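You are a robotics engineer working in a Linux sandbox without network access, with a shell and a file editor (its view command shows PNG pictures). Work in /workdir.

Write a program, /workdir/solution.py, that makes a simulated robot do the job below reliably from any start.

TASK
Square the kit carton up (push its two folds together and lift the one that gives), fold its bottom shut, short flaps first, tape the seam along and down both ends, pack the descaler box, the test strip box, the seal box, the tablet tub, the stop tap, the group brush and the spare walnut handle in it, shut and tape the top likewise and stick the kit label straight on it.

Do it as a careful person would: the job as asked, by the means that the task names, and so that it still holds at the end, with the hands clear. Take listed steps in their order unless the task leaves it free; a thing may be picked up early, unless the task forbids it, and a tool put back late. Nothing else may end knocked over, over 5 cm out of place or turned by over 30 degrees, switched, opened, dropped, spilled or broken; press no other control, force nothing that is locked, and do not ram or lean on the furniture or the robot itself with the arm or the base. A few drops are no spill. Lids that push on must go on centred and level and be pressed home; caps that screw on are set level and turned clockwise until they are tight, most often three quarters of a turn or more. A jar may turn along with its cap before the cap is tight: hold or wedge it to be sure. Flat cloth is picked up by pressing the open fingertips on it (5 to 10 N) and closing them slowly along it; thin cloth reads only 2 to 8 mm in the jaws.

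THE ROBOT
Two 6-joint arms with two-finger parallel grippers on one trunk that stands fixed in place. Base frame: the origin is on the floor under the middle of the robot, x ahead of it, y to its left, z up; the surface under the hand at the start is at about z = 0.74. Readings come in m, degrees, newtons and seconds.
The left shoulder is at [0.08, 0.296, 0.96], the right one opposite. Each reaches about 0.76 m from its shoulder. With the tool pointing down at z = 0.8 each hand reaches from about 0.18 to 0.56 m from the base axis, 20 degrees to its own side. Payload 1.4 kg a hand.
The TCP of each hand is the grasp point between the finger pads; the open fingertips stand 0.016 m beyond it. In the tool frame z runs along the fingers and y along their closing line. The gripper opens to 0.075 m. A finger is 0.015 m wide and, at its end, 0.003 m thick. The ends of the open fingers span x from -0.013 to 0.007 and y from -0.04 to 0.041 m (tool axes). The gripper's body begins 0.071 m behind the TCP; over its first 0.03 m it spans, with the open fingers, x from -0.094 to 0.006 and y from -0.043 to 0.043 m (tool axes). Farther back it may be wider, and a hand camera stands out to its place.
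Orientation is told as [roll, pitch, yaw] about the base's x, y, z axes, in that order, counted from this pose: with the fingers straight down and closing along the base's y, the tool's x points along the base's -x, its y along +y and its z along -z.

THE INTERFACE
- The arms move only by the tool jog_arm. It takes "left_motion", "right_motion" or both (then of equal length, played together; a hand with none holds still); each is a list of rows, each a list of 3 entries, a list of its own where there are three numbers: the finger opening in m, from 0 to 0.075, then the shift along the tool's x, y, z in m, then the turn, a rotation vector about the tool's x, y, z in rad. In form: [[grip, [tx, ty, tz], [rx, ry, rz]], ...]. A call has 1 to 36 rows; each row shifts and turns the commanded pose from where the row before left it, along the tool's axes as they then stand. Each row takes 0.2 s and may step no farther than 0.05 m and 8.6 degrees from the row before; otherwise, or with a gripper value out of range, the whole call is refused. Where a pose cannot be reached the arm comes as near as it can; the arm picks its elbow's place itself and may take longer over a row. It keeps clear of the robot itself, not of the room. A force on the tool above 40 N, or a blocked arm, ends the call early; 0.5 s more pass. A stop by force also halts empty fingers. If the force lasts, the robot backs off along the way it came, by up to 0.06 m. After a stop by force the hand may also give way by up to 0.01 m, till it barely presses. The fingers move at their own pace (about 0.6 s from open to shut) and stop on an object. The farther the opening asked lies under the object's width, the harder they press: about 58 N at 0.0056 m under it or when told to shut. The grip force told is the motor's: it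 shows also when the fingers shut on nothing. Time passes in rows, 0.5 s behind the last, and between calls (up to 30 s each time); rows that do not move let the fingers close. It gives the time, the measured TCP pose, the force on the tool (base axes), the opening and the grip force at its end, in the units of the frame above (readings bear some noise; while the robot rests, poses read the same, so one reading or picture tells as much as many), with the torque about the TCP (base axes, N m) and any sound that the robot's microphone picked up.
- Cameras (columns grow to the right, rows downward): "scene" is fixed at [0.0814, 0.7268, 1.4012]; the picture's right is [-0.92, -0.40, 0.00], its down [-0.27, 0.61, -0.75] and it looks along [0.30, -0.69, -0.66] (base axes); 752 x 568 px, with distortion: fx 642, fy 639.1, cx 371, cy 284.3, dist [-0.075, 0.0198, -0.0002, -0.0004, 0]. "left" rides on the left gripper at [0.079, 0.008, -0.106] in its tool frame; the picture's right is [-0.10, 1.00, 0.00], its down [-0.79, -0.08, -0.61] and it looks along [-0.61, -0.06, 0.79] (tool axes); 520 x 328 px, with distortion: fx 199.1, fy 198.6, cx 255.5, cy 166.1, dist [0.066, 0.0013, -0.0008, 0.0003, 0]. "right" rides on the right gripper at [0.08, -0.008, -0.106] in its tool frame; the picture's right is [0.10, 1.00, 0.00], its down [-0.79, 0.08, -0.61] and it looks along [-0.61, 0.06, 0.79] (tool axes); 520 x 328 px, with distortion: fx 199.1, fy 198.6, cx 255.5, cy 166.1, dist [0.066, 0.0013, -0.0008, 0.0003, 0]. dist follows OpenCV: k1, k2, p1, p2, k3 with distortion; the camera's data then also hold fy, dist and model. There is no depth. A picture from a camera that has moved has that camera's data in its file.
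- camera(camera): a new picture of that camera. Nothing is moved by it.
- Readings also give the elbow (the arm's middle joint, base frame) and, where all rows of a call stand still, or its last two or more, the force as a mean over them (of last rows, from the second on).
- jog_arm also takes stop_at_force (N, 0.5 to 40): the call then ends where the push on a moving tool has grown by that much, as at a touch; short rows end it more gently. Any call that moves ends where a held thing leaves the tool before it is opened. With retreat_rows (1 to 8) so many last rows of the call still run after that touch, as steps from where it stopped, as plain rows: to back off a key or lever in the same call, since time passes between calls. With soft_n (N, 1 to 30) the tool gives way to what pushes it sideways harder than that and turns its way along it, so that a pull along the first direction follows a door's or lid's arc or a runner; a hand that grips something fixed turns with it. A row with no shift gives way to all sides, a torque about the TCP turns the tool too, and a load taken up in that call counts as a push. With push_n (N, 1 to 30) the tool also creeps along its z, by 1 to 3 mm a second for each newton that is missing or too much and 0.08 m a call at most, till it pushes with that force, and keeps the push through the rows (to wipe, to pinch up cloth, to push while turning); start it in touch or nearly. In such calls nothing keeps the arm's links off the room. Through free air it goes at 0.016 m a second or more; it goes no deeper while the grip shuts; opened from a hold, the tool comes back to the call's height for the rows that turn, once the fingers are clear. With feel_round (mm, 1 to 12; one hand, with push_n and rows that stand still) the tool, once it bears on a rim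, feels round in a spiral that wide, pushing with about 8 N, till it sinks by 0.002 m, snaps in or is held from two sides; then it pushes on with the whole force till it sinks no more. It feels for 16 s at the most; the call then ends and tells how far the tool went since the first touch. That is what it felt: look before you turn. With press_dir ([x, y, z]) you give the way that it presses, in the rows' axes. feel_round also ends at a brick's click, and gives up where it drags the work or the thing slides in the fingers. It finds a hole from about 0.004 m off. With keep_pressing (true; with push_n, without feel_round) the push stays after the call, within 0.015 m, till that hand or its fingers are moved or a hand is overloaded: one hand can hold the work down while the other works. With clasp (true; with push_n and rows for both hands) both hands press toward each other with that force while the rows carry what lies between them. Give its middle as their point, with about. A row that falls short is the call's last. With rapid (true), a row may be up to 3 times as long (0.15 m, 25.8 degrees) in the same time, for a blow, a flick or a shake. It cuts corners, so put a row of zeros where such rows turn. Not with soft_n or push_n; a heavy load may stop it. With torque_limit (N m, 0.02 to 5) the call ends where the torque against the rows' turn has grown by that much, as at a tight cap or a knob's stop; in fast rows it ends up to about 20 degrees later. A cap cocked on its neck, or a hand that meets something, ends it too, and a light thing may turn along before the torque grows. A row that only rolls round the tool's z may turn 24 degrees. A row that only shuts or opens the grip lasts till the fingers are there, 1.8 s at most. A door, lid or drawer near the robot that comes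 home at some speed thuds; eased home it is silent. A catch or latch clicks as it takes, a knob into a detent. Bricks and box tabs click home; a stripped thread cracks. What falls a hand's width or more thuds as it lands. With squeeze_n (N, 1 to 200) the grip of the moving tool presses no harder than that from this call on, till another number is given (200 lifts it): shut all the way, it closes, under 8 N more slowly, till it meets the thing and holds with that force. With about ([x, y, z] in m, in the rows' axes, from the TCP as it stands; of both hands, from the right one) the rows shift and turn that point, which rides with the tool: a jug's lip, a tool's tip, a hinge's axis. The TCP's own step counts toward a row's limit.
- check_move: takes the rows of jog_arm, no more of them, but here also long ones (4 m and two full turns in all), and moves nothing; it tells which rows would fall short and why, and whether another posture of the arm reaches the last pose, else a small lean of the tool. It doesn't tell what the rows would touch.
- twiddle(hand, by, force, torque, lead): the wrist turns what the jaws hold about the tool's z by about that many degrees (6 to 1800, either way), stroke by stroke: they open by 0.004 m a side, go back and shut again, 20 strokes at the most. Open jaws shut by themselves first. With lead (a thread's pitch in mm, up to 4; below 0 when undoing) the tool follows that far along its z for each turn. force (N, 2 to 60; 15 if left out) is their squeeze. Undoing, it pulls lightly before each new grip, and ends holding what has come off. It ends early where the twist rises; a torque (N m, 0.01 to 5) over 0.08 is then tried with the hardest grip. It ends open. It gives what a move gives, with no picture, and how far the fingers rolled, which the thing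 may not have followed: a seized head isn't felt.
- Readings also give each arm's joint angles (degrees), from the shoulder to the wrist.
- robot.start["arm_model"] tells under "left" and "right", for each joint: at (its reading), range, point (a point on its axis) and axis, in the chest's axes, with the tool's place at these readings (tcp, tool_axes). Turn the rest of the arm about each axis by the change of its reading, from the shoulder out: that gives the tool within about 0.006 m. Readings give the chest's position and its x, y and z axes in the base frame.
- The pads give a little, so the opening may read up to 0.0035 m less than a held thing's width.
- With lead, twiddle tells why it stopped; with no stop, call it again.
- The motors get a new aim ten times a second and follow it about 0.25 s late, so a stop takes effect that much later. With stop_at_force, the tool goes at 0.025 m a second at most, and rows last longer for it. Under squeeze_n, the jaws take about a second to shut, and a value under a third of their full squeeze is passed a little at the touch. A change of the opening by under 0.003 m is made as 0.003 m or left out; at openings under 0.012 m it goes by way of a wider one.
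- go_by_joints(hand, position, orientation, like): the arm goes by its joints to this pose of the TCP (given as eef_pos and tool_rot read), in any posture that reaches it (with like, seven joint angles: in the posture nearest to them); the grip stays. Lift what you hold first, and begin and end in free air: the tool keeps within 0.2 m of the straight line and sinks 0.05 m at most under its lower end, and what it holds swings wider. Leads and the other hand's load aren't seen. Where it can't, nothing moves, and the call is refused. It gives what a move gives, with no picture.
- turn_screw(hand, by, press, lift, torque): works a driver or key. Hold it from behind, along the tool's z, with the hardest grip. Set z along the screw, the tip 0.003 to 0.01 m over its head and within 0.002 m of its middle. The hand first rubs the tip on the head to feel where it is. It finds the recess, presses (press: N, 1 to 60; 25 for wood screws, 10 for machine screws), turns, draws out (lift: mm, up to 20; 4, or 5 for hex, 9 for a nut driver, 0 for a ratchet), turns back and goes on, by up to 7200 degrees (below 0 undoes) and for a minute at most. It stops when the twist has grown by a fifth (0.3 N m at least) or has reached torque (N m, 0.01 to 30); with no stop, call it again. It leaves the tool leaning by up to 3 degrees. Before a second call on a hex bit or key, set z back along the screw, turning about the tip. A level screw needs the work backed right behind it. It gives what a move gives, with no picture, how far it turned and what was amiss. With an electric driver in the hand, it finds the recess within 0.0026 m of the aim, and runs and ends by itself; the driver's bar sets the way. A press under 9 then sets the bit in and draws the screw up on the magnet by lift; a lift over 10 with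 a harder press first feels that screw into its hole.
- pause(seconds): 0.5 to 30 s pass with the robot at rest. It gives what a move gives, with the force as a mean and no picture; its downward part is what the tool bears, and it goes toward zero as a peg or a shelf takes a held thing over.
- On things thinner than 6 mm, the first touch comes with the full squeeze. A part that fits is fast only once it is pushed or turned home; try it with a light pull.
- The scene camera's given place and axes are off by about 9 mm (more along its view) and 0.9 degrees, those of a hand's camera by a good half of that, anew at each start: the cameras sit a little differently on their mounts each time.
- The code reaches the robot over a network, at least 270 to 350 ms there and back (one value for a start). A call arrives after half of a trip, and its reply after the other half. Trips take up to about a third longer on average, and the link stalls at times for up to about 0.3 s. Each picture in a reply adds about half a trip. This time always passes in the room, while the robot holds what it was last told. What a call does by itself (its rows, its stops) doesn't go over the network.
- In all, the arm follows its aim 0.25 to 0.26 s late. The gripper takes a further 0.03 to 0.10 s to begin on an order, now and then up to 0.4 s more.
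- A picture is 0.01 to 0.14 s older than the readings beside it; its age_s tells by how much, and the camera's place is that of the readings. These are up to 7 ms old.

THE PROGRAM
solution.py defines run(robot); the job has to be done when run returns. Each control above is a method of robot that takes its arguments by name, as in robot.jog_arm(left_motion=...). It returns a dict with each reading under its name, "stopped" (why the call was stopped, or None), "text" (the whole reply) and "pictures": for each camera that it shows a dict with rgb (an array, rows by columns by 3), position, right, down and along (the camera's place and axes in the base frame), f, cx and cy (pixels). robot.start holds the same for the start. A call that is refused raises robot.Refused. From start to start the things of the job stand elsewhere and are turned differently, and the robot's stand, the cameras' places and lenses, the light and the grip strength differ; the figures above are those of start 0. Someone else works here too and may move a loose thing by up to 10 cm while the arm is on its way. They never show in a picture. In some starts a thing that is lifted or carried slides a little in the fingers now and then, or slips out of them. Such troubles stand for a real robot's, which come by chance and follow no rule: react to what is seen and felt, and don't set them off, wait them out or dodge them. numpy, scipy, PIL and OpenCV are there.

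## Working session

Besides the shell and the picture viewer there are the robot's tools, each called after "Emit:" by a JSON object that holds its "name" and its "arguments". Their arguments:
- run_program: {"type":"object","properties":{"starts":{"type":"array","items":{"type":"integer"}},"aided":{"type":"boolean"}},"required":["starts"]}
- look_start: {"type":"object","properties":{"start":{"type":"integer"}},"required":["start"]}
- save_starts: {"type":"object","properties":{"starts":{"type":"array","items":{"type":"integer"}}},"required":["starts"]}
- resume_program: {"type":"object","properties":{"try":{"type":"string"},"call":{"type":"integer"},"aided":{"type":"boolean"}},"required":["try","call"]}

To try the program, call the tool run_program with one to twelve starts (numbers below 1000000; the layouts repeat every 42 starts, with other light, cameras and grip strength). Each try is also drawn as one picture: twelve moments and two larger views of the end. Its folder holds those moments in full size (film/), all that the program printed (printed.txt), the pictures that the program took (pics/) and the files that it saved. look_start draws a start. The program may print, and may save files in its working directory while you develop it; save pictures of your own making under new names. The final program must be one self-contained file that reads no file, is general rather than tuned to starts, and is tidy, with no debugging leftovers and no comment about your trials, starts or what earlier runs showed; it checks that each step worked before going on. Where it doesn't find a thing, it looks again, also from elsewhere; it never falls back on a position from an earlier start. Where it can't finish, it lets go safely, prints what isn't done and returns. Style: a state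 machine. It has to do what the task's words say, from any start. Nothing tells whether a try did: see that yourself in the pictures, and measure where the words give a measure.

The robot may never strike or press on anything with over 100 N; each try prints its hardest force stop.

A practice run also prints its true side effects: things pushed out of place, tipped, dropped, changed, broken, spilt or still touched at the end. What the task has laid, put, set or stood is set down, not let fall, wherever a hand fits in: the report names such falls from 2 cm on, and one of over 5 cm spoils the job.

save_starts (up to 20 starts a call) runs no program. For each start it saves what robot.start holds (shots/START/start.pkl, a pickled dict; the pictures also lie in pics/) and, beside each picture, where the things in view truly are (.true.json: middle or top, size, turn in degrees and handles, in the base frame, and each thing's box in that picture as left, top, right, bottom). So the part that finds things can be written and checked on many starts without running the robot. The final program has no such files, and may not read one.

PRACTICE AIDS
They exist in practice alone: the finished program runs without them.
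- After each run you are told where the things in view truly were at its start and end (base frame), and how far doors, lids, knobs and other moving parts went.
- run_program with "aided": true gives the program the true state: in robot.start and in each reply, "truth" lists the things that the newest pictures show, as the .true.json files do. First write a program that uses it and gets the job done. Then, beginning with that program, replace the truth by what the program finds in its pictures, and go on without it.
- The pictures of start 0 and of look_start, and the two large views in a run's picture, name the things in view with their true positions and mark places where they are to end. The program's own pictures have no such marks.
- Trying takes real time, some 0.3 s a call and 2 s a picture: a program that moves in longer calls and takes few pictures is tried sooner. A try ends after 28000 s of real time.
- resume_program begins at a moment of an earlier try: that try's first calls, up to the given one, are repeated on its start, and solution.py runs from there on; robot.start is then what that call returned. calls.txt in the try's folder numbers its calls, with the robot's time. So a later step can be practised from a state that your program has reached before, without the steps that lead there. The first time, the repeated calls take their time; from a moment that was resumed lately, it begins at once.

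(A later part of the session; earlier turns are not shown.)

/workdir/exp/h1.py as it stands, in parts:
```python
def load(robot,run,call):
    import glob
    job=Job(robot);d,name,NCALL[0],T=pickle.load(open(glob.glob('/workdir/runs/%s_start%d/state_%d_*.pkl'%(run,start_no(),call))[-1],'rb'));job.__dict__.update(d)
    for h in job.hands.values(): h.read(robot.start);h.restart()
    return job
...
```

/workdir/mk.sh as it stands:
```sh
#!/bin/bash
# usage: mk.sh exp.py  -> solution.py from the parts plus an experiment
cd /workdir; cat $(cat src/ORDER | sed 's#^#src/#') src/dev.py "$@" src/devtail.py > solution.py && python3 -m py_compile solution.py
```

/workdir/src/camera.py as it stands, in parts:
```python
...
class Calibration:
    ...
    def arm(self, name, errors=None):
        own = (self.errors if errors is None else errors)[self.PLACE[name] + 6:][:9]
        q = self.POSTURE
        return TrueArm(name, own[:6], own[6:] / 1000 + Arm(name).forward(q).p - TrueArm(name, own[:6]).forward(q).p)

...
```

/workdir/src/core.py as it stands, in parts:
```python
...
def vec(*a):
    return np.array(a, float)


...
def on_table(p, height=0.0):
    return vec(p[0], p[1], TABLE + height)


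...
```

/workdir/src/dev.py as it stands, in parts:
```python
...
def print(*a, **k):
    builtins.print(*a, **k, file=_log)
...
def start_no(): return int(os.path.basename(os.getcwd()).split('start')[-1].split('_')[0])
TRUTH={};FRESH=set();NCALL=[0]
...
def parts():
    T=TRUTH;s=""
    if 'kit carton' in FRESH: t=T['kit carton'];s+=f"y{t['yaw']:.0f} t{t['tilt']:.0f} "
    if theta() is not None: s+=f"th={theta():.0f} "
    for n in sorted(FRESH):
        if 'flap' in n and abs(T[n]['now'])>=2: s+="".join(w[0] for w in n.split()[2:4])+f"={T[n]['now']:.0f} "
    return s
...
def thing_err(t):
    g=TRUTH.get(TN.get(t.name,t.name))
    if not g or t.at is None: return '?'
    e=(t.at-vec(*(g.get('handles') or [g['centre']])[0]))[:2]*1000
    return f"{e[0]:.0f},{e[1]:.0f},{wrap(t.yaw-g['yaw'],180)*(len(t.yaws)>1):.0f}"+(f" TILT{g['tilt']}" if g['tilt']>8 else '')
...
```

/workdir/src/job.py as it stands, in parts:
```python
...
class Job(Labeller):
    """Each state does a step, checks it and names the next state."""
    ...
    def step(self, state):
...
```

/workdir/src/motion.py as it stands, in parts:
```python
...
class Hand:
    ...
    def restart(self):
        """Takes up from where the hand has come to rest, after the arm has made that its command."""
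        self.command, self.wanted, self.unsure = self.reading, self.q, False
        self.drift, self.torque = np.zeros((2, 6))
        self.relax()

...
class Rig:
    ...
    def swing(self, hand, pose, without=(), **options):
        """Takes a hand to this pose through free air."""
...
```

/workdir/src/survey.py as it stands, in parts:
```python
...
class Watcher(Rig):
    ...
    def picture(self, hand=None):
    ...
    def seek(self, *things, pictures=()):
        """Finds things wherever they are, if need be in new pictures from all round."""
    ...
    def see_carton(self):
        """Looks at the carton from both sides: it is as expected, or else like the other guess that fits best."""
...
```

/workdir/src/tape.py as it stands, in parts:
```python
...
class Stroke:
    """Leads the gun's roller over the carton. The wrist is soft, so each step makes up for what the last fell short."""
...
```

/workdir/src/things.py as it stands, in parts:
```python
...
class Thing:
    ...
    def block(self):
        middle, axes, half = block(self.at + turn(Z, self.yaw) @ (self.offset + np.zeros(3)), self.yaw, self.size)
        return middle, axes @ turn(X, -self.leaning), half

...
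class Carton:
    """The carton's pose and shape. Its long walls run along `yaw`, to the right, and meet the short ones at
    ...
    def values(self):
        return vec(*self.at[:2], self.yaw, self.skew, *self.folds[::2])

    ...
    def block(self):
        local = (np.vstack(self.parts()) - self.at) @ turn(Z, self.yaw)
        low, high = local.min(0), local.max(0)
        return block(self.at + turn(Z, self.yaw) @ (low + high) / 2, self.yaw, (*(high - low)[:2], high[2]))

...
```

```bash
cd /workdir && sed -n '/    def take_up/,/    def set_down/p' src/carry.py; cat src/pack.py | head -50; sed -n 100,150p src/fold.py
```

```text
    def take_up(self, hand, thing, grasp):
        """Picks a thing up; returns False if it turns out to lie elsewhere or the grip fails."""
        at, yaw = thing.at, thing.yaw
        above = lambda share=1.0: hovering(grasp.at(*grasp.seat(thing)), share).opened(grasp.gap)
        self.make_way(hand)
        self.swing(hand, above())
        self.pause(0.5)
        if not thing.confirm([self.picture(camera) for camera in ((hand, None) if thing is self.gun else (hand,))]):
            self.look_for(hand, thing)
            thing.yaw = yaw + wrap(thing.yaw - yaw, thing.yaws.stop) * (len(thing.yaws) > 1)
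            if norm(thing.at - at) > 0.012 or abs(thing.yaw - yaw) > 12:
                return False
            self.swing(hand, above())
        pose, near = above(0.0).opened(None), 0.008 + 0.012 * abs(grasp.pose.R[2, 1])
        for share in (0.6, 0.3) if hand.q[2] < 80 else (0.6,):
            self.move(hand, above(share), step=0.015)
            self.settle(hand)
        self.move(hand, pose, step=0.012)
        self.settle(hand, within=near - 0.001)
        if norm(hand.pose.p - pose.p) < near:
            self.set_grip(hand, 0.0, squeeze_n=thing.squeeze)
        gripped = lambda: hand.grip == 0 and grasp.filled(hand.gap)
        if gripped():
            hand.load = thing.weight, (vec(*(thing.offset + np.zeros(3))[:2], thing.size[2] / 2) - grasp.pose.p) @ grasp.pose.R
            self.move(hand, pose, pose + 0.012 * Z, step=0.004)
        if not gripped():
            self.move(hand, pose, step=0.006)
            self.let_go(hand, grasp.gap)
            self.move(hand, hovering(pose))
            self.look_for(hand, thing)
            thing.misses += norm(thing.at - at) < 0.02
            return False
        hand.holds, hand.held, hand.taken_from = (thing, grasp), balls_of(thing, grasp), grasp.seat(thing)
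        thing.at, thing.home = None, thing.home or hand.taken_from
        self.move(hand, hovering(pose, 0.6), step=0.012, carrying=True)
        return True

    def let_go(self, hand, gap):
        """Opens the fingers, no lower than the thing has let the hand come."""
        hand.empty()
        rest = hand.aim.slack() + max(0.0, (hand.pose.p - hand.aim.p)[2] - 0.004) * Z
        self.play({hand: [rest, rest.opened(gap)]})

    def set_down(self, hand, at, yaw):
# ---------------------------------------------------------------- packing

FLOOR = 2 * BOARD
UPRIGHT = (1, -4, -6, -9)

# In the order of packing: the shift along the item's own x, the place across the carton and the height of what it
# rests on. All stay near the middle of the carton's length, since the short flaps dip in at its ends as they are folded.
SLOTS = {"descaler box": (0.0, -0.055, 0.0),
         "test strip box": (0.0, 0.058, 0.0),
         "spare walnut handle": (0.007, 0.021, 0.0),
         "group brush": (-0.013, -0.009, 0.0),
         "seal box": (0.0, 0.052, 0.024),
         "tablet tub": (0.0, -0.05, 0.034),
         "stop tap": (0.0, 0.046, 0.05)}


def slot_of(carton, thing, grasp, flip):
    """An item's place and turn in the carton."""
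    shift, aside, base = SLOTS[thing.name]
    yaw = carton.yaw + flip - bearing(grasp.pose.R[:, 0])
    return carton.at + shift * heading(yaw) + aside * carton.across + (FLOOR + base) * Z, yaw


def way_in(carton, thing, grasp, flip, tilt, lean, shoulder):
    """Poses from above the flaps down to an item's slot. The hand is long, so it lies along the carton, and near
    a wall it tilts toward the middle. High up it leans away from the shoulder, to spare the wrist."""
    _, aside, base = SLOTS[thing.name]
    (at, yaw), outward = slot_of(carton, thing, grasp, flip), np.sign(aside) * carton.across
    level, edge, depth = grasp.at(at, yaw), at - thing.width / 2 * outward, carton.block()[2][2] - FLOOR - base

    def turned(tilt, lean):
        R = turn(np.cross(at - shoulder, Z), lean) @ turn(np.cross(outward, Z), tilt)
        return Pose(edge + R @ (level.p - edge), R @ level.R)
    return [turned(0, lean + 9) + (depth + 0.024) * Z - 0.6 * aside * carton.across,
            turned(0.4 * tilt, lean) + (depth - 0.06) * Z - 0.4 * aside * carton.across,
            turned(tilt, 0.3 * lean) + 0.04 * Z, turned(tilt, 0)]


class Packer(Taper):
    """The robot as it puts the items into the open carton."""

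    def easiest_way_in(self, thing, grasp):
        """The way to an item's slot, and its margin."""
        way = lambda choice: way_in(self.carton, thing, grasp, *choice, self.left.arm.base)
        choice, ease = self.easiest(list(product((0, 180), range(0, 28, 3), (0, 4, 8))), lambda choice: {self.left: way(choice)},
                                    lambda choice: (choice[1] + choice[2]) / 2500,
                                    without=["opening"], gap=thing.width + 0.004, touch=0.007)
        return way(choice), ease

    def lower_in(self, way):
    touch = touch - s * np.interp(fold, (35, 55, 85), (0.015, 0.025, 0.04)) * u
    return tip_at(touch, tool_axes(fingers, -X)).pushing(force * way)


def steps(first, last, size):
    """Even steps from the first value (left out) to the last."""
    return np.linspace(first, last, int(np.ceil(abs(last - first) / size)) + 1)[1:]


class Folder(Carrier):
    """The robot as it works on the carton."""

    def each(self, pose_of):
        return {hand: pose_of(hand) for hand in self.hands.values()}

    def swing_both(self, poses):
        for hand, pose in poses.items():
            self.swing(hand, pose)

    def held_up(self):
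        return [hand for hand in self.hands.values() if hand.pose.p[2] > hand.aim.p[2] + 0.014]

    def spots(self, yaws):
        """The carton, square, at free places in the middle of the table."""
        places = product(np.arange(0.36, 0.5, 0.01), np.arange(-0.04, 0.05, 0.02), yaws)
        return [replace(self.carton.moved(x, y, yaw), skew=90.0) for x, y, yaw in places if x > self.edges[0][0] + 0.105
                and gap_between(block(vec(x, y), yaw, (0.25, 0.18, 0)), self.standing_about()) > 0.015]

    def slide(self, *goals):
        """Presses on the flat or shut carton with both hands and slides it to these places in turn."""
        start = self.carton
        if start.skew > 45:
            height, ys = start.block()[2][2], (-0.065, -0.04, 0.04, 0.065) if start.standing else (-0.03, 0.03)
            spots = [(vec(-x, y, height), vec(x, -y, height)) for x in (0.095, 0.07) for y in ys]
        else:
            spots = [(vec(a, y, 0.009), vec(a + 0.24, y, 0.01)) for a in (-0.09, -0.03, 0.02) for y in (0.0, -0.08, 0.04)]

        def paths(spot, cartons):
            return {hand: [press_pose(hand, carton.at + turn(Z, carton.yaw) @ point) for carton in cartons]
                    for hand, point in zip(self.hands.values(), spot)}
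        spot, _ = self.easiest(spots, lambda spot: paths(spot, (start, start.towards(goals[0], 0.5), *goals)), without=["carton"])
        way = paths(spot, start.way_to(*goals))
        self.swing_both(self.each(lambda hand: (way[hand][0] + 0.035 * Z).opened(0.0)))
        self.settle(self.left, self.right, within=0.003)
        force = (-8.0 if start.shut else -5.0) * Z
        self.both(self.each(lambda hand: way[hand][0].pushing(force)), 6)
        felt = self.each(lambda hand: np.clip((hand.pose.p - hand.aim.p) @ Z, -0.005, 0.003) * Z)
        self.track(self.each(lambda hand: [pose.pushing(force) + felt[hand] for pose in way[hand]]),
                   chunk=5, most=0.9 * norm(force), within=0.004)
        self.both(self.each(lambda hand: way[hand][-1] + 0.04 * Z), 4)
        self.carton = goals[-1]
```

```bash
cd /workdir && cat > exp/g8.py <<'E'
def tidy_resume(robot):
    J=Job(robot);s=start_no()
    J.calibration.errors,J.table_tones,J.edges,(J.leaflet.at,J.leaflet.yaw),(J.label.at,J.label.yaw)=pickle.load(open(f'/workdir/tmp/tj_096_{s}.pkl','rb'))
    for h in J.hands.values(): h.arm=J.calibration.arm(h.name);h.restart();h.unsure=True
    J.keep_out=[block(vec(0.39, 0), 0, (0.19, 0.82, 0.1)),block(vec(0.41, 0), 0, (0.36, 0.4, 0.1))]
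    J.carton=Carton(on_table((0.455,0)),-32.0,90.0,standing=True,folds=(47.0,90.0,47.0,90.0),shut=True)
    J.picture();
    for n,t in TRUTH.items(): print(n,{k:v for k,v in t.items() if k not in('box','name')})
    J.swing(J.right,J.right.aim+0.1*Z)
    J.see_carton()
    for n in FRESH: print(n,{k:v for k,v in TRUTH[n].items() if k not in('box','name')})
    J.seek(J.gun);print('gun',J.gun.at,J.gun.yaw,thing_err(J.gun));J.gun.home=(J.gun.at,J.gun.yaw)
    return J
_to=Stroke.to
def _to2(s,*a,**k):
    r=_to(s,*a,**k)
    if NCALL[0]%4==0:
        p=s.rig.picture();builtins.print('   ',parts(),[(k,TRUTH[k]) for k in FRESH if 'tape' in k and 'gun' not in k],file=_slog)
    return r
Stroke.to=_to2
def run(robot):
    J=tidy_resume(robot)
    st=J.take_gun
    while st!=J.check_flaps:
        print('==',NCALL[0],st.__name__);st=J.step(st)
    J.see_carton()
    for n in FRESH: print(n,{k:v for k,v in TRUTH[n].items() if k not in('box','name')})
E
./mk.sh exp/g8.py
```

```text
(no output)
```

Emit:
{"name": "resume_program", "arguments": {"try": "096_start40", "call": 883, "aided": true}}

```text
start 40: the program ran to its end; ended at 1693 s after 69 calls; force stops 0; side effects: none; picture: runs/098_start40/film.png
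truly, at the start (base frame, m): kit carton middle [0.365, -0.075, 0.742], turned -90.0 degrees; descaler box middle [0.241, 0.314, 0.757], turned -64.0 degrees; kit carton inside top [0.32, -0.075, 0.828], turned -90.0 degrees; test strip box middle [0.416, 0.097, 0.751], turned 172.0 degrees; seal box middle [0.628, 0.061, 0.753], turned 14.0 degrees; tablet tub middle [0.271, 0.116, 0.759], turned -178.0 degrees; stop tap middle [0.459, 0.249, 0.758], turned -162.0 degrees; group brush middle [0.532, 0.149, 0.755], turned 170.0 degrees; spare walnut handle middle [0.595, -0.107, 0.754], turned -163.0 degrees; kit label middle [0.595, -0.3, 0.815], turned -90.0 degrees; kit carton front bottom flap middle [0.271, -0.075, 0.742], turned to 0.0 degrees (shut 90.0, open 0.0); kit carton left bottom flap middle [0.275, -0.04, 0.749], turned to 0.0 degrees (shut 90.0, open 0.0); kit carton left wall middle [0.365, -0.04, 0.749], turned to 2.0 degrees (shut 90.0, open 0.0); kit carton back bottom flap middle [0.271, -0.245, 0.752], turned to 0.0 degrees (shut 90.0, open 0.0); kit carton back wall middle [0.365, -0.245, 0.752], turned to 178.0 degrees (shut 90.0, open 0.0); kit carton left top flap middle [0.455, -0.04, 0.749], turned to 0.0 degrees (shut 90.0, open 0.0)
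truly, at the end (base frame, m): kit carton middle [0.5, 0.07, 0.792], turned -32.0 degrees; tablet tub middle [0.429, -0.033, 0.799], turned -111.0 degrees; kit label middle [0.595, -0.3, 0.815], turned -90.0 degrees; kit carton back top flap middle [0.42, -0.048, 0.873], turned to 46.7 degrees (shut 90.0, open 0.0); kit carton left top flap middle [0.385, 0.039, 0.84], turned to 88.4 degrees (shut 90.0, open 0.0); kit carton left wall middle [0.349, 0.063, 0.792], turned to 91.4 degrees (shut 90.0, open 0.0); kit carton back wall middle [0.403, -0.074, 0.792], turned to 88.6 degrees (shut 90.0, open 0.0); kit carton right top flap middle [0.519, -0.043, 0.84], turned to 88.4 degrees (shut 90.0, open 0.0); kit carton front top flap middle [0.483, 0.043, 0.872], turned to 47.9 degrees (shut 90.0, open 0.0); kit carton right wall middle [0.555, -0.067, 0.792], turned to 91.4 degrees (shut 90.0, open 0.0); kit carton back bottom flap middle [0.427, -0.038, 0.742], turned to 90.0 degrees (shut 90.0, open 0.0); kit carton right bottom flap middle [0.519, -0.043, 0.745], turned to 89.7 degrees (shut 90.0, open 0.0); label feeder middle [0.621, -0.3, 0.777], turned -90.0 degrees
truly, parts that move: kit carton front bottom flap turns from 90 (shut) to 0 (open) degrees: 0 at the start, 0 to 90.3 on the way, 90 at the end; kit carton left bottom flap turns from 90 (shut) to 0 (open) degrees: 0 at the start, -0.8 to 153.3 on the way, 89.7 at the end; kit carton left wall turns from 90 (shut) to 0 (open) degrees: 2 at the start, 2 to 135 on the way, 91.4 at the end; kit carton back bottom flap turns from 90 (shut) to 0 (open) degrees: 0 at the start, -0.6 to 90.3 on the way, 90 at the end; kit carton back wall turns from 90 (shut) to 0 (open) degrees: 178 at the start, 45 to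 178 on the way, 88.6 at the end; kit carton left top flap turns from 90 (shut) to 0 (open) degrees: 0 at the start, -0.2 to 153.3 on the way, 88.4 at the end; kit carton right bottom flap turns from 90 (shut) to 0 (open) degrees: -0 at the start, -0 to 152.9 on the way, 89.7 at the end; kit carton right wall turns from 90 (shut) to 0 (open) degrees: 2 at the start, 2 to 135 on the way, 91.4 at the end
```

```bash
cd /workdir; ls runs/098_start40 runs | tail -30; cat runs/098_start40/log.txt | cut -c1-260 | head -70
```

```text
095_start66
095_start9
096_start32
096_start33
096_start34
096_start35
096_start36
096_start37
096_start38
096_start39
096_start40
096_start41
098_start40

runs/098_start40:
calls.txt
film
film.png
log.txt
pics
printed.txt
rec.pkl
see_10.pkl
see_63.pkl
see_69.pkl
solution.py
spot_26.pkl
spot_39.pkl
spot_57.pkl
stroke.txt
kit carton {'centre': [0.5, 0.07, 0.792], 'size': [0.24, 0.101, 0.004], 'yaw': -32.0, 'tilt': 90, 'foot_top_z': [0.742, 0.843]}
descaler box {'centre': [0.436, -0.048, 0.763], 'size': [0.095, 0.048, 0.034], 'yaw': -30.0, 'tilt': 3, 'foot_top_z': [0.743, 0.782]}
kit carton inside {'top': [0.454, -0.003, 0.748], 'size': [0.228, 0.158], 'yaw': -32.0}
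test strip box {'centre': [0.486, 0.054, 0.756], 'size': [0.075, 0.034, 0.022], 'yaw': -29.0, 'tilt': 3, 'foot_top_z': [0.743, 0.769]}
seal box {'centre': [0.484, 0.044, 0.785], 'size': [0.06, 0.05, 0.026], 'yaw': 153.0, 'tilt': 7, 'foot_top_z': [0.769, 0.801]}
tablet tub {'centre': [0.429, -0.033, 0.799], 'size': [0.052, 0.052, 0.039], 'yaw': -111.0, 'tilt': 3, 'foot_top_z': [0.778, 0.82]}
stop tap {'centre': [0.478, 0.047, 0.816], 'size': [0.052, 0.024, 0.036], 'yaw': 149.0, 'tilt': 7, 'foot_top_z': [0.796, 0.836]}
group brush {'centre': [0.461, -0.009, 0.762], 'size': [0.127, 0.022, 0.03], 'yaw': 149.0, 'tilt': 0, 'foot_top_z': [0.747, 0.777]}
spare walnut handle {'centre': [0.464, 0.028, 0.76], 'size': [0.115, 0.032, 0.028], 'yaw': 151.0, 'tilt': 2, 'foot_top_z': [0.744, 0.775]}
kit label {'centre': [0.595, -0.3, 0.815], 'size': [0.076, 0.114, 0.0], 'yaw': -90.0, 'tilt': 0, 'foot_top_z': [0.814, 0.816]}
blue tape gun {'centre': [0.446, -0.544, 0.769], 'size': [0.307, 0.125, 0.058], 'yaw': 39.0, 'tilt': 0, 'foot_top_z': [0.74, 0.798], 'handles': [[0.385, -0.616, 0.769]]}
label feeder {'centre': [0.621, -0.3, 0.777], 'size': [0.12, 0.118, 0.075], 'yaw': -90.0, 'tilt': 0, 'foot_top_z': [0.74, 0.815]}
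kit carton left wall {'centre': [0.349, 0.063, 0.792], 'moves': 'turns', 'axis': [0.0, 0.0, -1.0], 'pivot': [0.303, -0.008, 0.792], 'now': 91.4, 'shut_open': [90.0, 0.0]}
kit carton left top flap {'centre': [0.385, 0.039, 0.84], 'handles': [[0.414, 0.02, 0.841]], 'moves': 'turns', 'axis': [0.56, 0.83, 0.0], 'pivot': [0.349, 0.063, 0.839], 'now': 88.4, 'shut_open': [90.0, 0.0]}
kit carton front top flap {'centre': [0.483, 0.043, 0.872], 'handles': [[0.469, 0.021, 0.895]], 'moves': 'turns', 'axis': [0.84, -0.54, 0.0], 'pivot': [0.5, 0.07, 0.843], 'now': 47.9, 'shut_open': [90.0, 0.0]}
2 1589s ANCHOR | r [ 0.407 -0.598  0.84 ] off[0 0 0] 0d g60  y-32 t90 th=91 ft=48 lt=88 
4 1592s ANCHOR | l [0.271 0.421 0.988] off[0 0 0] 0d g75  y-32 t90 th=91 ft=48 lt=88 
10 SEE q0.93 n3 449 2 y-32 s90 f53/52 err [-3  4  1] max 7 y-32 t90 th=91 bb=90 bt=47 ft=48 lt=88 rb=90 rt=88 
kit carton back wall {'centre': [0.403, -0.074, 0.792], 'moves': 'turns', 'axis': [0.0, 0.0, -1.0], 'pivot': [0.506, -0.137, 0.792], 'now': 88.6, 'shut_open': [90.0, 0.0]}
kit carton right top flap {'centre': [0.519, -0.043, 0.84], 'handles': [[0.49, -0.024, 0.841]], 'moves': 'turns', 'axis': [-0.56, -0.83, 0.0], 'pivot': [0.555, -0.067, 0.839], 'now': 88.4, 'shut_open': [90.0, 0.0]}
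tablet tub {'centre': [0.429, -0.033, 0.799], 'size': [0.052, 0.052, 0.039], 'yaw': -111.0, 'tilt': 3, 'foot_top_z': [0.778, 0.82]}
kit carton {'centre': [0.5, 0.07, 0.792], 'size': [0.24, 0.101, 0.004], 'yaw': -32.0, 'tilt': 90, 'foot_top_z': [0.742, 0.843]}
kit carton left wall {'centre': [0.349, 0.063, 0.792], 'moves': 'turns', 'axis': [0.0, 0.0, -1.0], 'pivot': [0.303, -0.008, 0.792], 'now': 91.4, 'shut_open': [90.0, 0.0]}
kit label {'centre': [0.595, -0.3, 0.815], 'size': [0.076, 0.114, 0.0], 'yaw': -90.0, 'tilt': 0, 'foot_top_z': [0.814, 0.816]}
kit carton right wall {'centre': [0.555, -0.067, 0.792], 'moves': 'turns', 'axis': [0.0, 0.0, -1.0], 'pivot': [0.601, 0.004, 0.792], 'now': 91.4, 'shut_open': [90.0, 0.0]}
kit carton right bottom flap {'centre': [0.519, -0.043, 0.745], 'handles': [[0.505, -0.001, 0.745]], 'moves': 'turns', 'axis': [0.56, 0.83, 0.0], 'pivot': [0.555, -0.067, 0.746], 'now': 89.7, 'shut_open': [90.0, 0.0]}
label feeder {'centre': [0.621, -0.3, 0.777], 'size': [0.12, 0.118, 0.075], 'yaw': -90.0, 'tilt': 0, 'foot_top_z': [0.74, 0.815]}
kit carton back bottom flap {'centre': [0.427, -0.038, 0.742], 'handles': [[0.478, -0.029, 0.742]], 'moves': 'turns', 'axis': [0.84, -0.54, 0.0], 'pivot': [0.403, -0.074, 0.742], 'now': 90.0, 'shut_open': [90.0, 0.0]}
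kit carton left top flap {'centre': [0.385, 0.039, 0.84], 'handles': [[0.414, 0.02, 0.841]], 'moves': 'turns', 'axis': [0.56, 0.83, 0.0], 'pivot': [0.349, 0.063, 0.839], 'now': 88.4, 'shut_open': [90.0, 0.0]}
kit carton back top flap {'centre': [0.42, -0.048, 0.873], 'handles': [[0.434, -0.026, 0.896]], 'moves': 'turns', 'axis': [-0.84, 0.54, 0.0], 'pivot': [0.403, -0.074, 0.843], 'now': 46.7, 'shut_open': [90.0, 0.0]}
kit carton front top flap {'centre': [0.483, 0.043, 0.872], 'handles': [[0.469, 0.021, 0.895]], 'moves': 'turns', 'axis': [0.84, -0.54, 0.0], 'pivot': [0.5, 0.07, 0.843], 'now': 47.9, 'shut_open': [90.0, 0.0]}
blue tape gun {'centre': [0.446, -0.544, 0.769], 'size': [0.307, 0.125, 0.058], 'yaw': 39.0, 'tilt': 0, 'foot_top_z': [0.74, 0.798], 'handles': [[0.385, -0.616, 0.769]]}
26 spot tape gun False q0.44 v1.5 ?
39 spot tape gun True q0.68 v2.6 -2,2,2
gun [ 0.383 -0.614  0.74 ] 40.99348534201954 -2,2,2
== 39 take_gun
39 take tape gun r at[ 0.38 -0.61] el79 w22 lean6 tilt0
43 conf tape gun True q0.81 v0.3 -7,-4,-0
47 1661s shut | r [ 0.409 -0.594  0.764] off[0 1 0] 0d g22  y-32 t90 th=91 ft=48 lt=88 
49 took True r z[ 0.1  0.  -1. ] tw0 gap22
== 49 tape_seam
Trouble in tape_seam: the move was stopped: stopped in row 4 (right hand): the held thing left the tool; the commanded pose is now the measured one
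== 50 recover
57 spot tape gun True q0.73 v1.3 -3,4,-2
63 SEE q0.92 n3 449 1 y-32 s90 f54/52 err [-3  3  1] max 6 y-32 t90 th=91 bb=90 bt=47 ft=48 lt=88 rb=90 rt=88 
69 SEE q0.93 n3 449 1 y-32 s90 f54/52 err [-3  3  1] max 6 y-32 t90 th=91 bb=90 bt=47 ft=48 lt=88 rb=90 rt=88 
kit carton back wall {'centre': [0.403, -0.074, 0.792], 'moves': 'turns', 'axis': [0.0, 0.0, -1.0], 'pivot': [0.506, -0.137, 0.792], 'now': 88.6, 'shut_open': [90.0, 0.0]}
kit carton right top flap {'centre': [0.519, -0.043, 0.84], 'handles': [[0.49, -0.024, 0.841]], 'moves': 'turns', 'axis': [-0.56, -0.83, 0.0], 'pivot': [0.555, -0.067, 0.839], 'now': 88.4, 'shut_open': [90.0, 0.0]}
tablet tub {'centre': [0.429, -0.033, 0.799], 'size': [0.052, 0.052, 0.039], 'yaw': -111.0, 'tilt': 3, 'foot_top_z': [0.778, 0.82]}
kit carton {'centre': [0.5, 0.07, 0.792], 'size': [0.24, 0.101, 0.004], 'yaw': -32.0, 'tilt': 90, 'foot_top_z': [0.742, 0.843]}
kit carton left wall {'centre': [0.349, 0.063, 0.792], 'moves': 'turns', 'axis': [0.0, 0.0, -1.0], 'pivot': [0.303, -0.008, 0.792], 'now': 91.4, 'shut_open': [90.0, 0.0]}
kit label {'centre': [0.595, -0.3, 0.815], 'size': [0.076, 0.114, 0.0], 'yaw': -90.0, 'tilt': 0, 'foot_top_z': [0.814, 0.816]}
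kit carton right wall {'centre': [0.555, -0.067, 0.792], 'moves': 'turns', 'axis': [0.0, 0.0, -1.0], 'pivot': [0.601, 0.004, 0.792], 'now': 91.4, 'shut_open': [90.0, 0.0]}
kit carton right bottom flap {'centre': [0.519, -0.043, 0.745], 'handles': [[0.505, -0.001, 0.745]], 'moves': 'turns', 'axis': [0.56, 0.83, 0.0], 'pivot': [0.555, -0.067, 0.746], 'now': 89.7, 'shut_open': [90.0, 0.0]}
label feeder {'centre': [0.621, -0.3, 0.777], 'size': [0.12, 0.118, 0.075], 'yaw': -90.0, 'tilt': 0, 'foot_top_z': [0.74, 0.815]}
kit carton back bottom flap {'centre': [0.427, -0.038, 0.742], 'handles': [[0.478, -0.029, 0.742]], 'moves': 'turns', 'axis': [0.84, -0.54, 0.0], 'pivot': [0.403, -0.074, 0.742], 'now': 90.0, 'shut_open': [90.0, 0.0]}
kit carton left top flap {'centre': [0.385, 0.039, 0.84], 'handles': [[0.414, 0.02, 0.841]], 'moves': 'turns', 'axis': [0.56, 0.83, 0.0], 'pivot': [0.349, 0.063, 0.839], 'now': 88.4, 'shut_open': [90.0, 0.0]}
kit carton back top flap {'centre': [0.42, -0.048, 0.873], 'handles': [[0.434, -0.026, 0.896]], 'moves': 'turns', 'axis': [-0.84, 0.54, 0.0], 'pivot': [0.403, -0.074, 0.843], 'now': 46.7, 'shut_open': [90.0, 0.0]}
kit carton front top flap {'centre': [0.483, 0.043, 0.872], 'handles': [[0.469, 0.021, 0.895]], 'moves': 'turns', 'axis': [0.84, -0.54, 0.0], 'pivot': [0.5, 0.07, 0.843], 'now': 47.9, 'shut_open': [90.0, 0.0]}
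```

```bash
cd /workdir && cp old/solution_096.py solution.py && for s in 32 33 34 35 36 37 38 39 40 41; do cmp -s solution.py runs/096_start$s/solution.py && echo "== $s (same file)" || echo "== $s DIFFERS"; cut -c1-150 runs/096_start$s/printed.txt | sort | uniq -c; done; python3 -m py_compile solution.py && echo compiles; grep -n 'open(\|pickle\|truth\|/workdir' solution.py | head
python3 - <<'E'
import os,cv2,numpy as np
rows=[]
for s in (32,33,35,36,38,39,41):
    d=f'runs/096_start{s}/film';f=sorted(os.listdir(d))
    if s==32: print(f)
E
```

```text
== 32 (same file)
      1 Trouble in pack: the move was stopped: stopped in row 4 (left hand): the force on the tool passed its limit at 40 N (the readings are from after the s
== 33 (same file)
      1 Trouble in clear: the move was stopped: stopped in row 3 (left hand): the held thing left the tool; the commanded pose is now the measured one
== 34 (same file)
      1 Not done: fold and tape the top, stick the label straight on
      1 Trouble in clear: the move was stopped: stopped in row 9 (right hand): the held thing left the tool; the commanded pose is now the measured one
      1 Trouble in fold_short_flaps: the carton does not look as it should
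     10 Trouble in recover: the carton does not look as it should
== 35 (same file)
== 36 (same file)
== 37 (same file)
      1 Not done: fold and tape the top, stick the label straight on
      3 Trouble in check_tape: the move was stopped: stopped in row 5 (left hand): the arm was blocked; the commanded pose is now the measured one
      1 Trouble in check_tape: the move was stopped: stopped in row 6 (right hand): the force on the tool passed its limit at 41 N (the readings are from afte
      1 Trouble in check_tape: the move was stopped: stopped in row 6 (right hand): the force on the tool passed its limit at 43 N (the readings are from afte
      1 Trouble in pack: the move was stopped: stopped in row 5 (left hand): the held thing left the tool; the commanded pose is now the measured one
      1 Trouble in tape_seam: the move was stopped: stopped in row 5 (right hand): the held thing left the tool; the commanded pose is now the measured one
== 38 (same file)
== 39 (same file)
== 40 (same file)
      1 Not done: fold and tape the top, stick the label straight on
      1 Trouble in check_tape: the move was stopped: stopped in row 1 (right hand): the force on the tool passed its limit at 40 N (the readings are from afte
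      1 Trouble in check_tape: the move was stopped: stopped in row 6 (right hand): the force on the tool passed its limit at 42 N (the readings are from afte
      1 Trouble in face_carton: the move was stopped: stopped in row 1 (left hand): the arm was blocked (arm near the other arm); the commanded pose is now th
      1 Trouble in face_carton: the move was stopped: stopped in row 5 (right hand): the arm was blocked; the commanded pose is now the measured one
      1 Trouble in pack: the move was stopped: stopped in row 3 (left hand): the held thing left the tool; the commanded pose is now the measured one
== 41 (same file)
      1 Trouble in pack: the move was stopped: stopped in row 4 (left hand): the held thing left the tool; the commanded pose is now the measured one
compiles
1808:    def break_open(self):
2542:        if not self.break_open():
['00_0s.png', '01_96s.png', '02_255s.png', '03_552s.png', '04_778s.png', '05_1005s.png', '06_1280s.png', '07_1531s.png', '08_1658s.png', '09_1839s.png', '10_1916s.png', '11_1997s.png']
```

```bash
cd /workdir && for s in 32 41; do echo == $s; ls runs/096_start$s/pics | grep png | sort -n | tail -22 | tr '\n' ' '; echo; done
```

```text
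== 32
1049_right.png 1050_scene.png 1066_left.png 1067_right.png 1068_scene.png 1071_left.png 1074_right.png 1075_scene.png 1079_right.png 1080_scene.png 1083_right.png 1084_scene.png 1108_left.png 1109_right.png 1110_scene.png 1123_left.png 1124_right.png 1125_scene.png 1129_right.png 1130_scene.png 1146_right.png 1147_scene.png 
== 41
1059_right.png 1060_scene.png 1079_left.png 1080_right.png 1081_scene.png 1084_left.png 1087_right.png 1088_scene.png 1092_right.png 1093_scene.png 1096_right.png 1097_scene.png 1120_left.png 1121_right.png 1122_scene.png 1135_left.png 1136_right.png 1137_scene.png 1141_right.png 1142_scene.png 1157_right.png 1158_scene.png 
```

```bash
cd /workdir && python3 - <<'E'
import os,cv2,numpy as np
rows=[]
for s in (32,33,35,36,38,39,41):
    d=f'runs/096_start{s}/pics'
    F=sorted(((int(x.split('_')[0]),x.split('_')[1][:-4],x) for x in os.listdir(d) if x.endswith('png')))
    hits=[(a,b) for a,b,c in zip(F,F[1:],F[2:]) if a[0]>200 and a[1]=='left' and b[1]=='right' and c[1]=='scene' and 2<=b[0]-a[0]<=6 and c[0]-b[0]==1]
    print(s,[(a[0],b[0]) for a,b in hits])
    bottom=[h for h in hits if h[0][0]<800]
    use=[(bottom or hits)[-1],hits[-1]]
    ims=[cv2.imread(f'{d}/{p[2]}')[::-1,::-1][20:300,70:450].copy() for h in use for p in h]
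    for im,t in zip(ims,('bottom L','bottom R','top L','top R')): cv2.putText(im,f'{s} {t}',(4,18),0,0.6,(0,0,255),2)
    rows.append(np.hstack(ims))
cv2.imwrite('tmp/final_tape.png',np.vstack(rows))
E
```

```text
32 [(586, 589), (1071, 1074)]
33 [(640, 643), (1120, 1123)]
35 [(587, 590), (1007, 1010)]
36 [(616, 619), (1064, 1067)]
38 [(586, 589), (1035, 1038)]
39 [(583, 586), (1059, 1062)]
41 [(589, 592), (1084, 1087)]
```

View /workdir/tmp/final_tape.png

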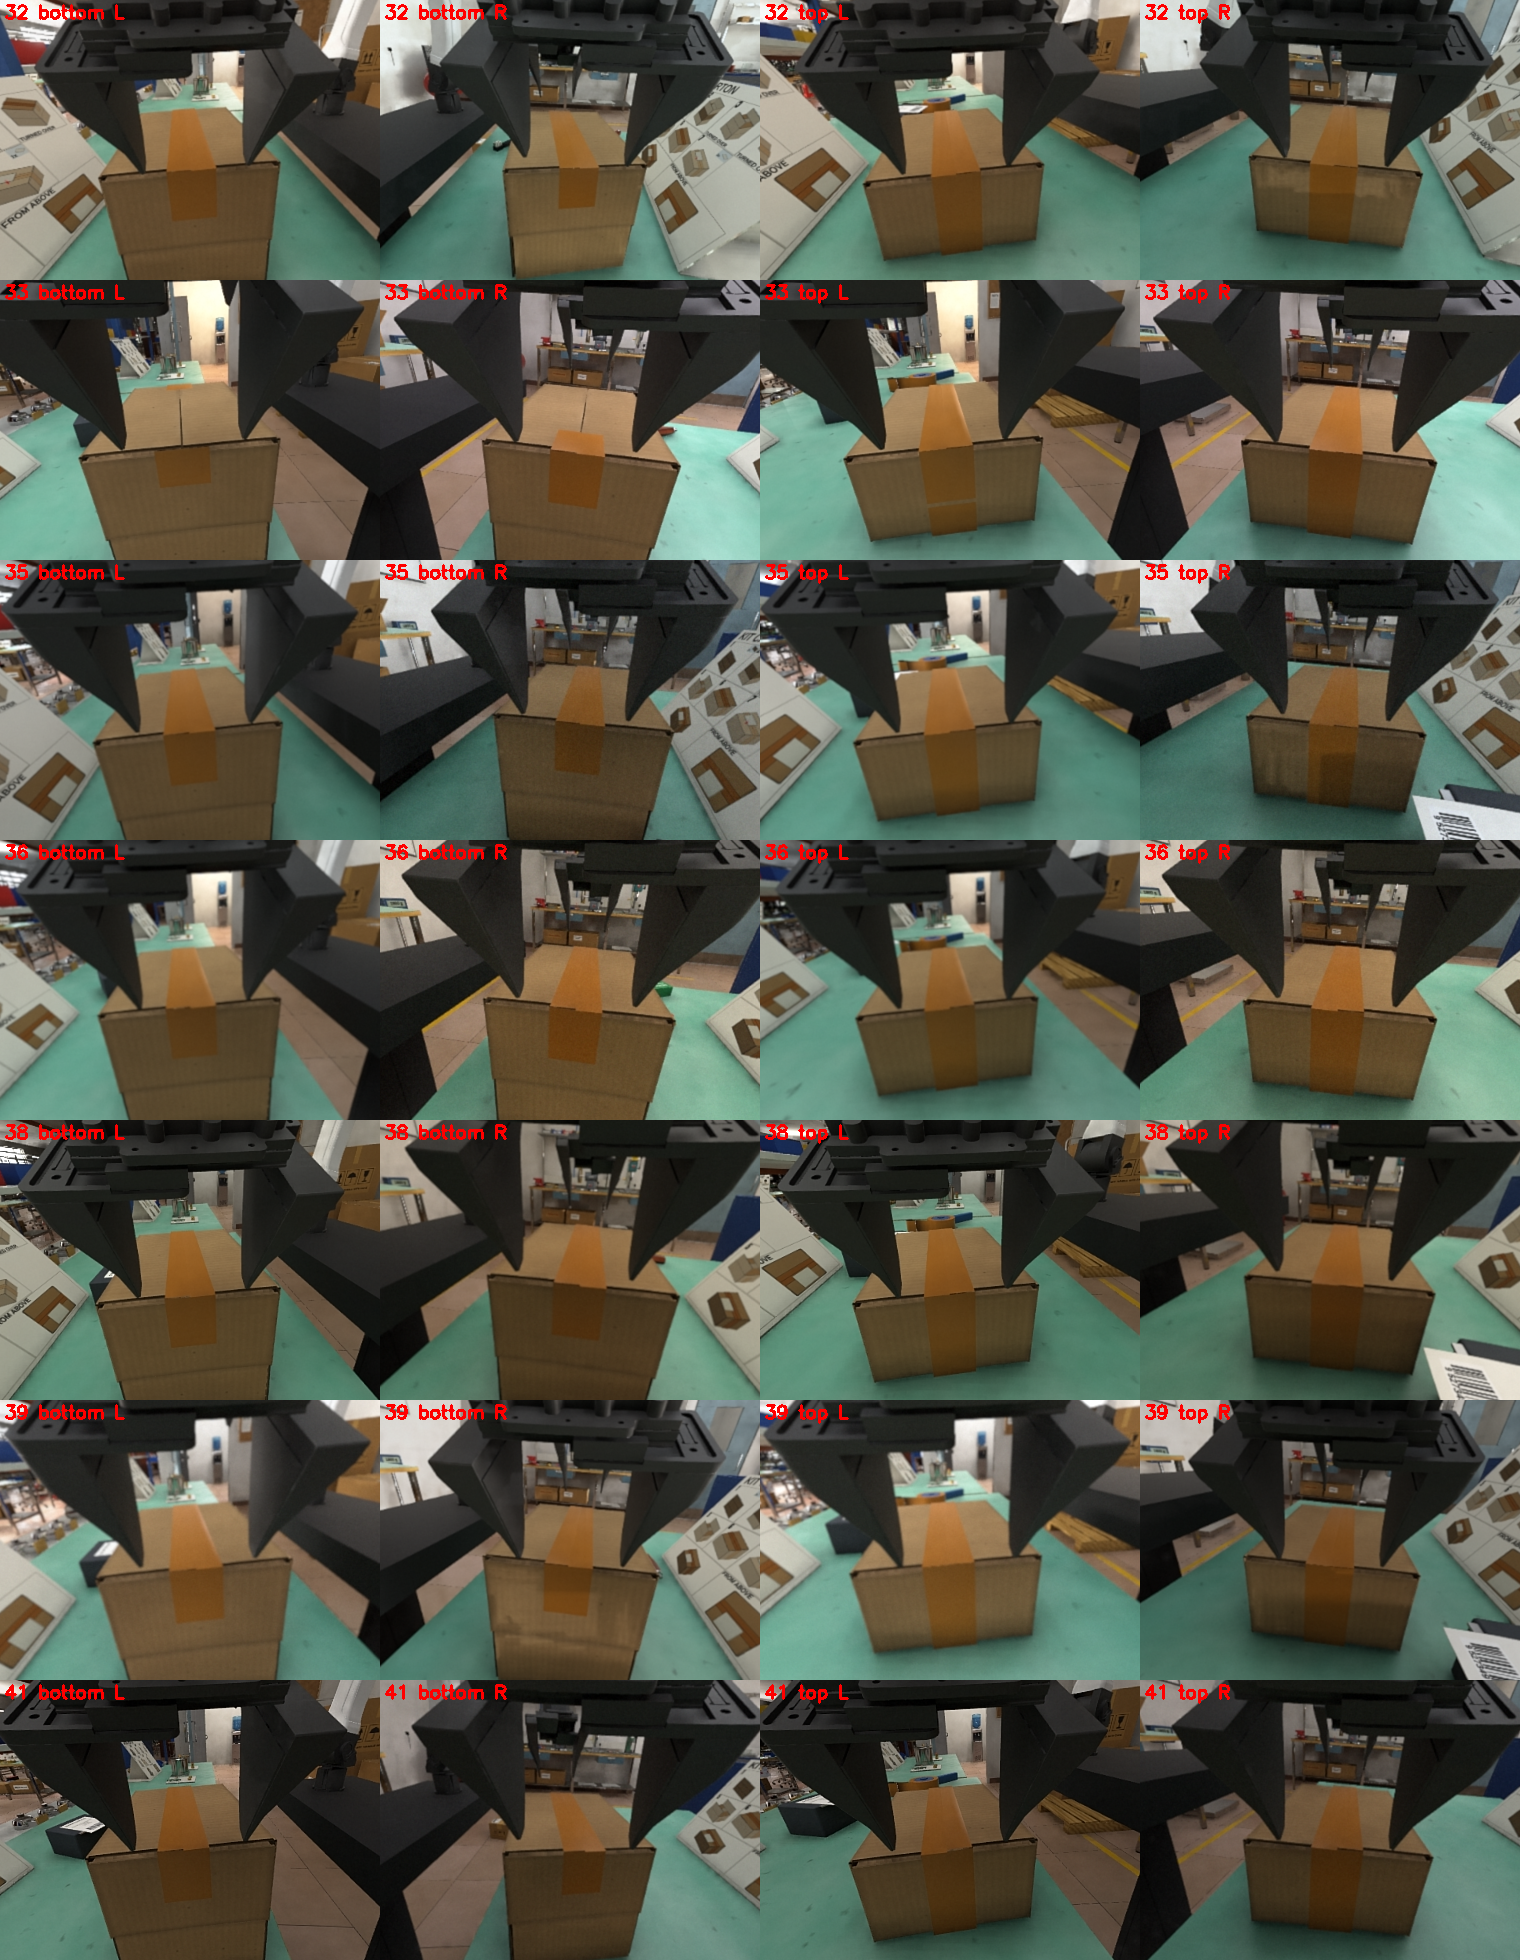

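```bash
cd /workdir && python3 - <<'E'
import os,cv2,numpy as np
L=[l.split() for l in open('runs/096_start33/calls.txt') if l[0].isdigit()]
run=0
for i,l in enumerate(L):
    if l[3]=='camera':
        if run>45: print('long run of moves',L[i-run][0],'to',l[0])
        run=0
    else: run+=1
d='runs/096_start33/pics'
F=sorted((int(x.split('_')[0]),x) for x in os.listdir(d) if x.endswith('png'))
F=[x for n,x in F if 634<=n<=720][:12];print(F)
ims=[]
for x in F:
    im=cv2.imread(f'{d}/{x}');im=im if 'scene' in x else im[::-1,::-1]
    im=cv2.resize(im,(520,360));cv2.putText(im,x,(4,20),0,0.7,(0,0,255),2);ims.append(im)
ims+=[np.zeros_like(ims[0])]*(-len(ims)%3)
cv2.imwrite('tmp/final_33.png',np.vstack([np.hstack(ims[k:k+3]) for k in range(0,len(ims),3)]))
E
```

```text
long run of moves 481 to 561
long run of moves 946 to 1030
['635_left.png', '636_right.png', '637_scene.png', '640_left.png', '643_right.png', '644_scene.png', '655_left.png', '656_right.png', '657_scene.png', '669_left.png', '670_right.png', '671_scene.png']
```

View /workdir/tmp/final_33.png

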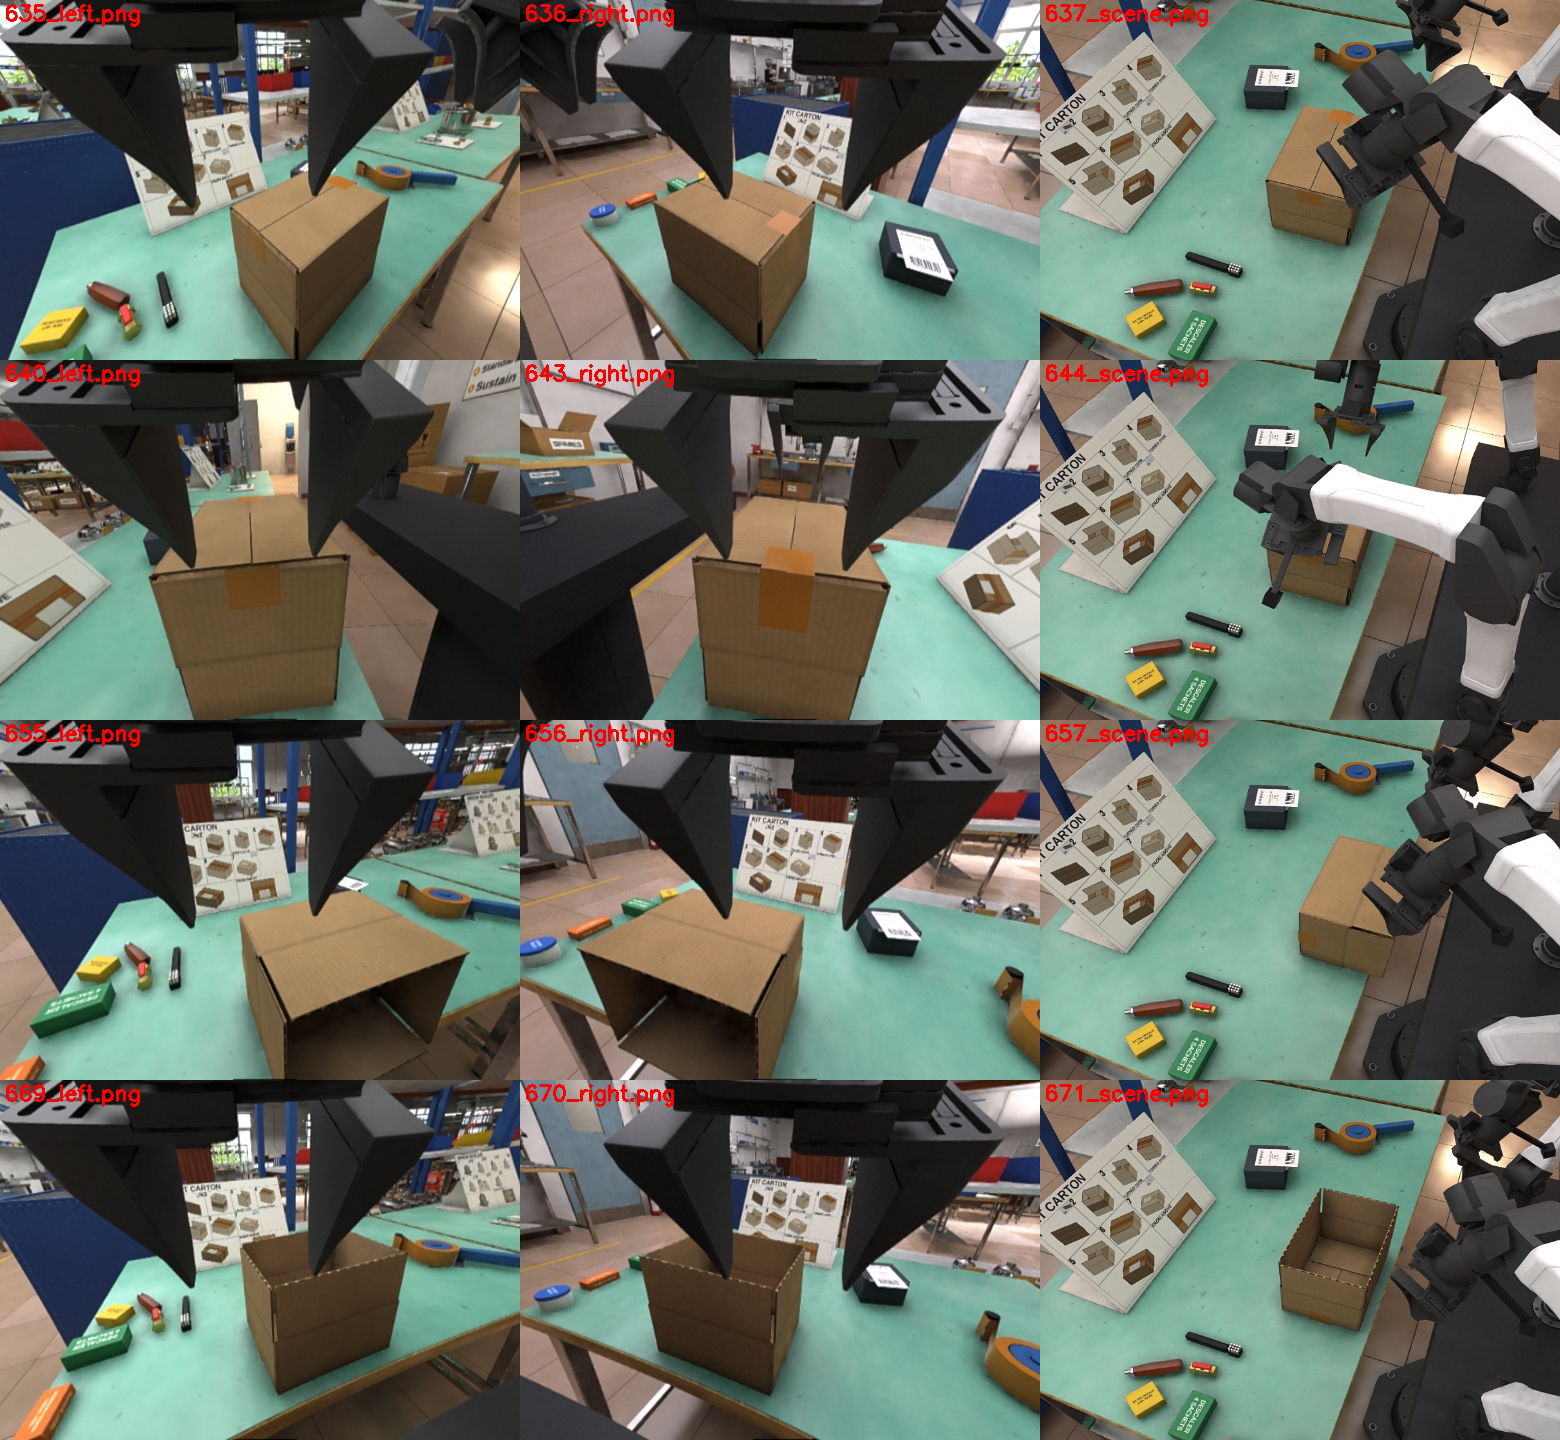

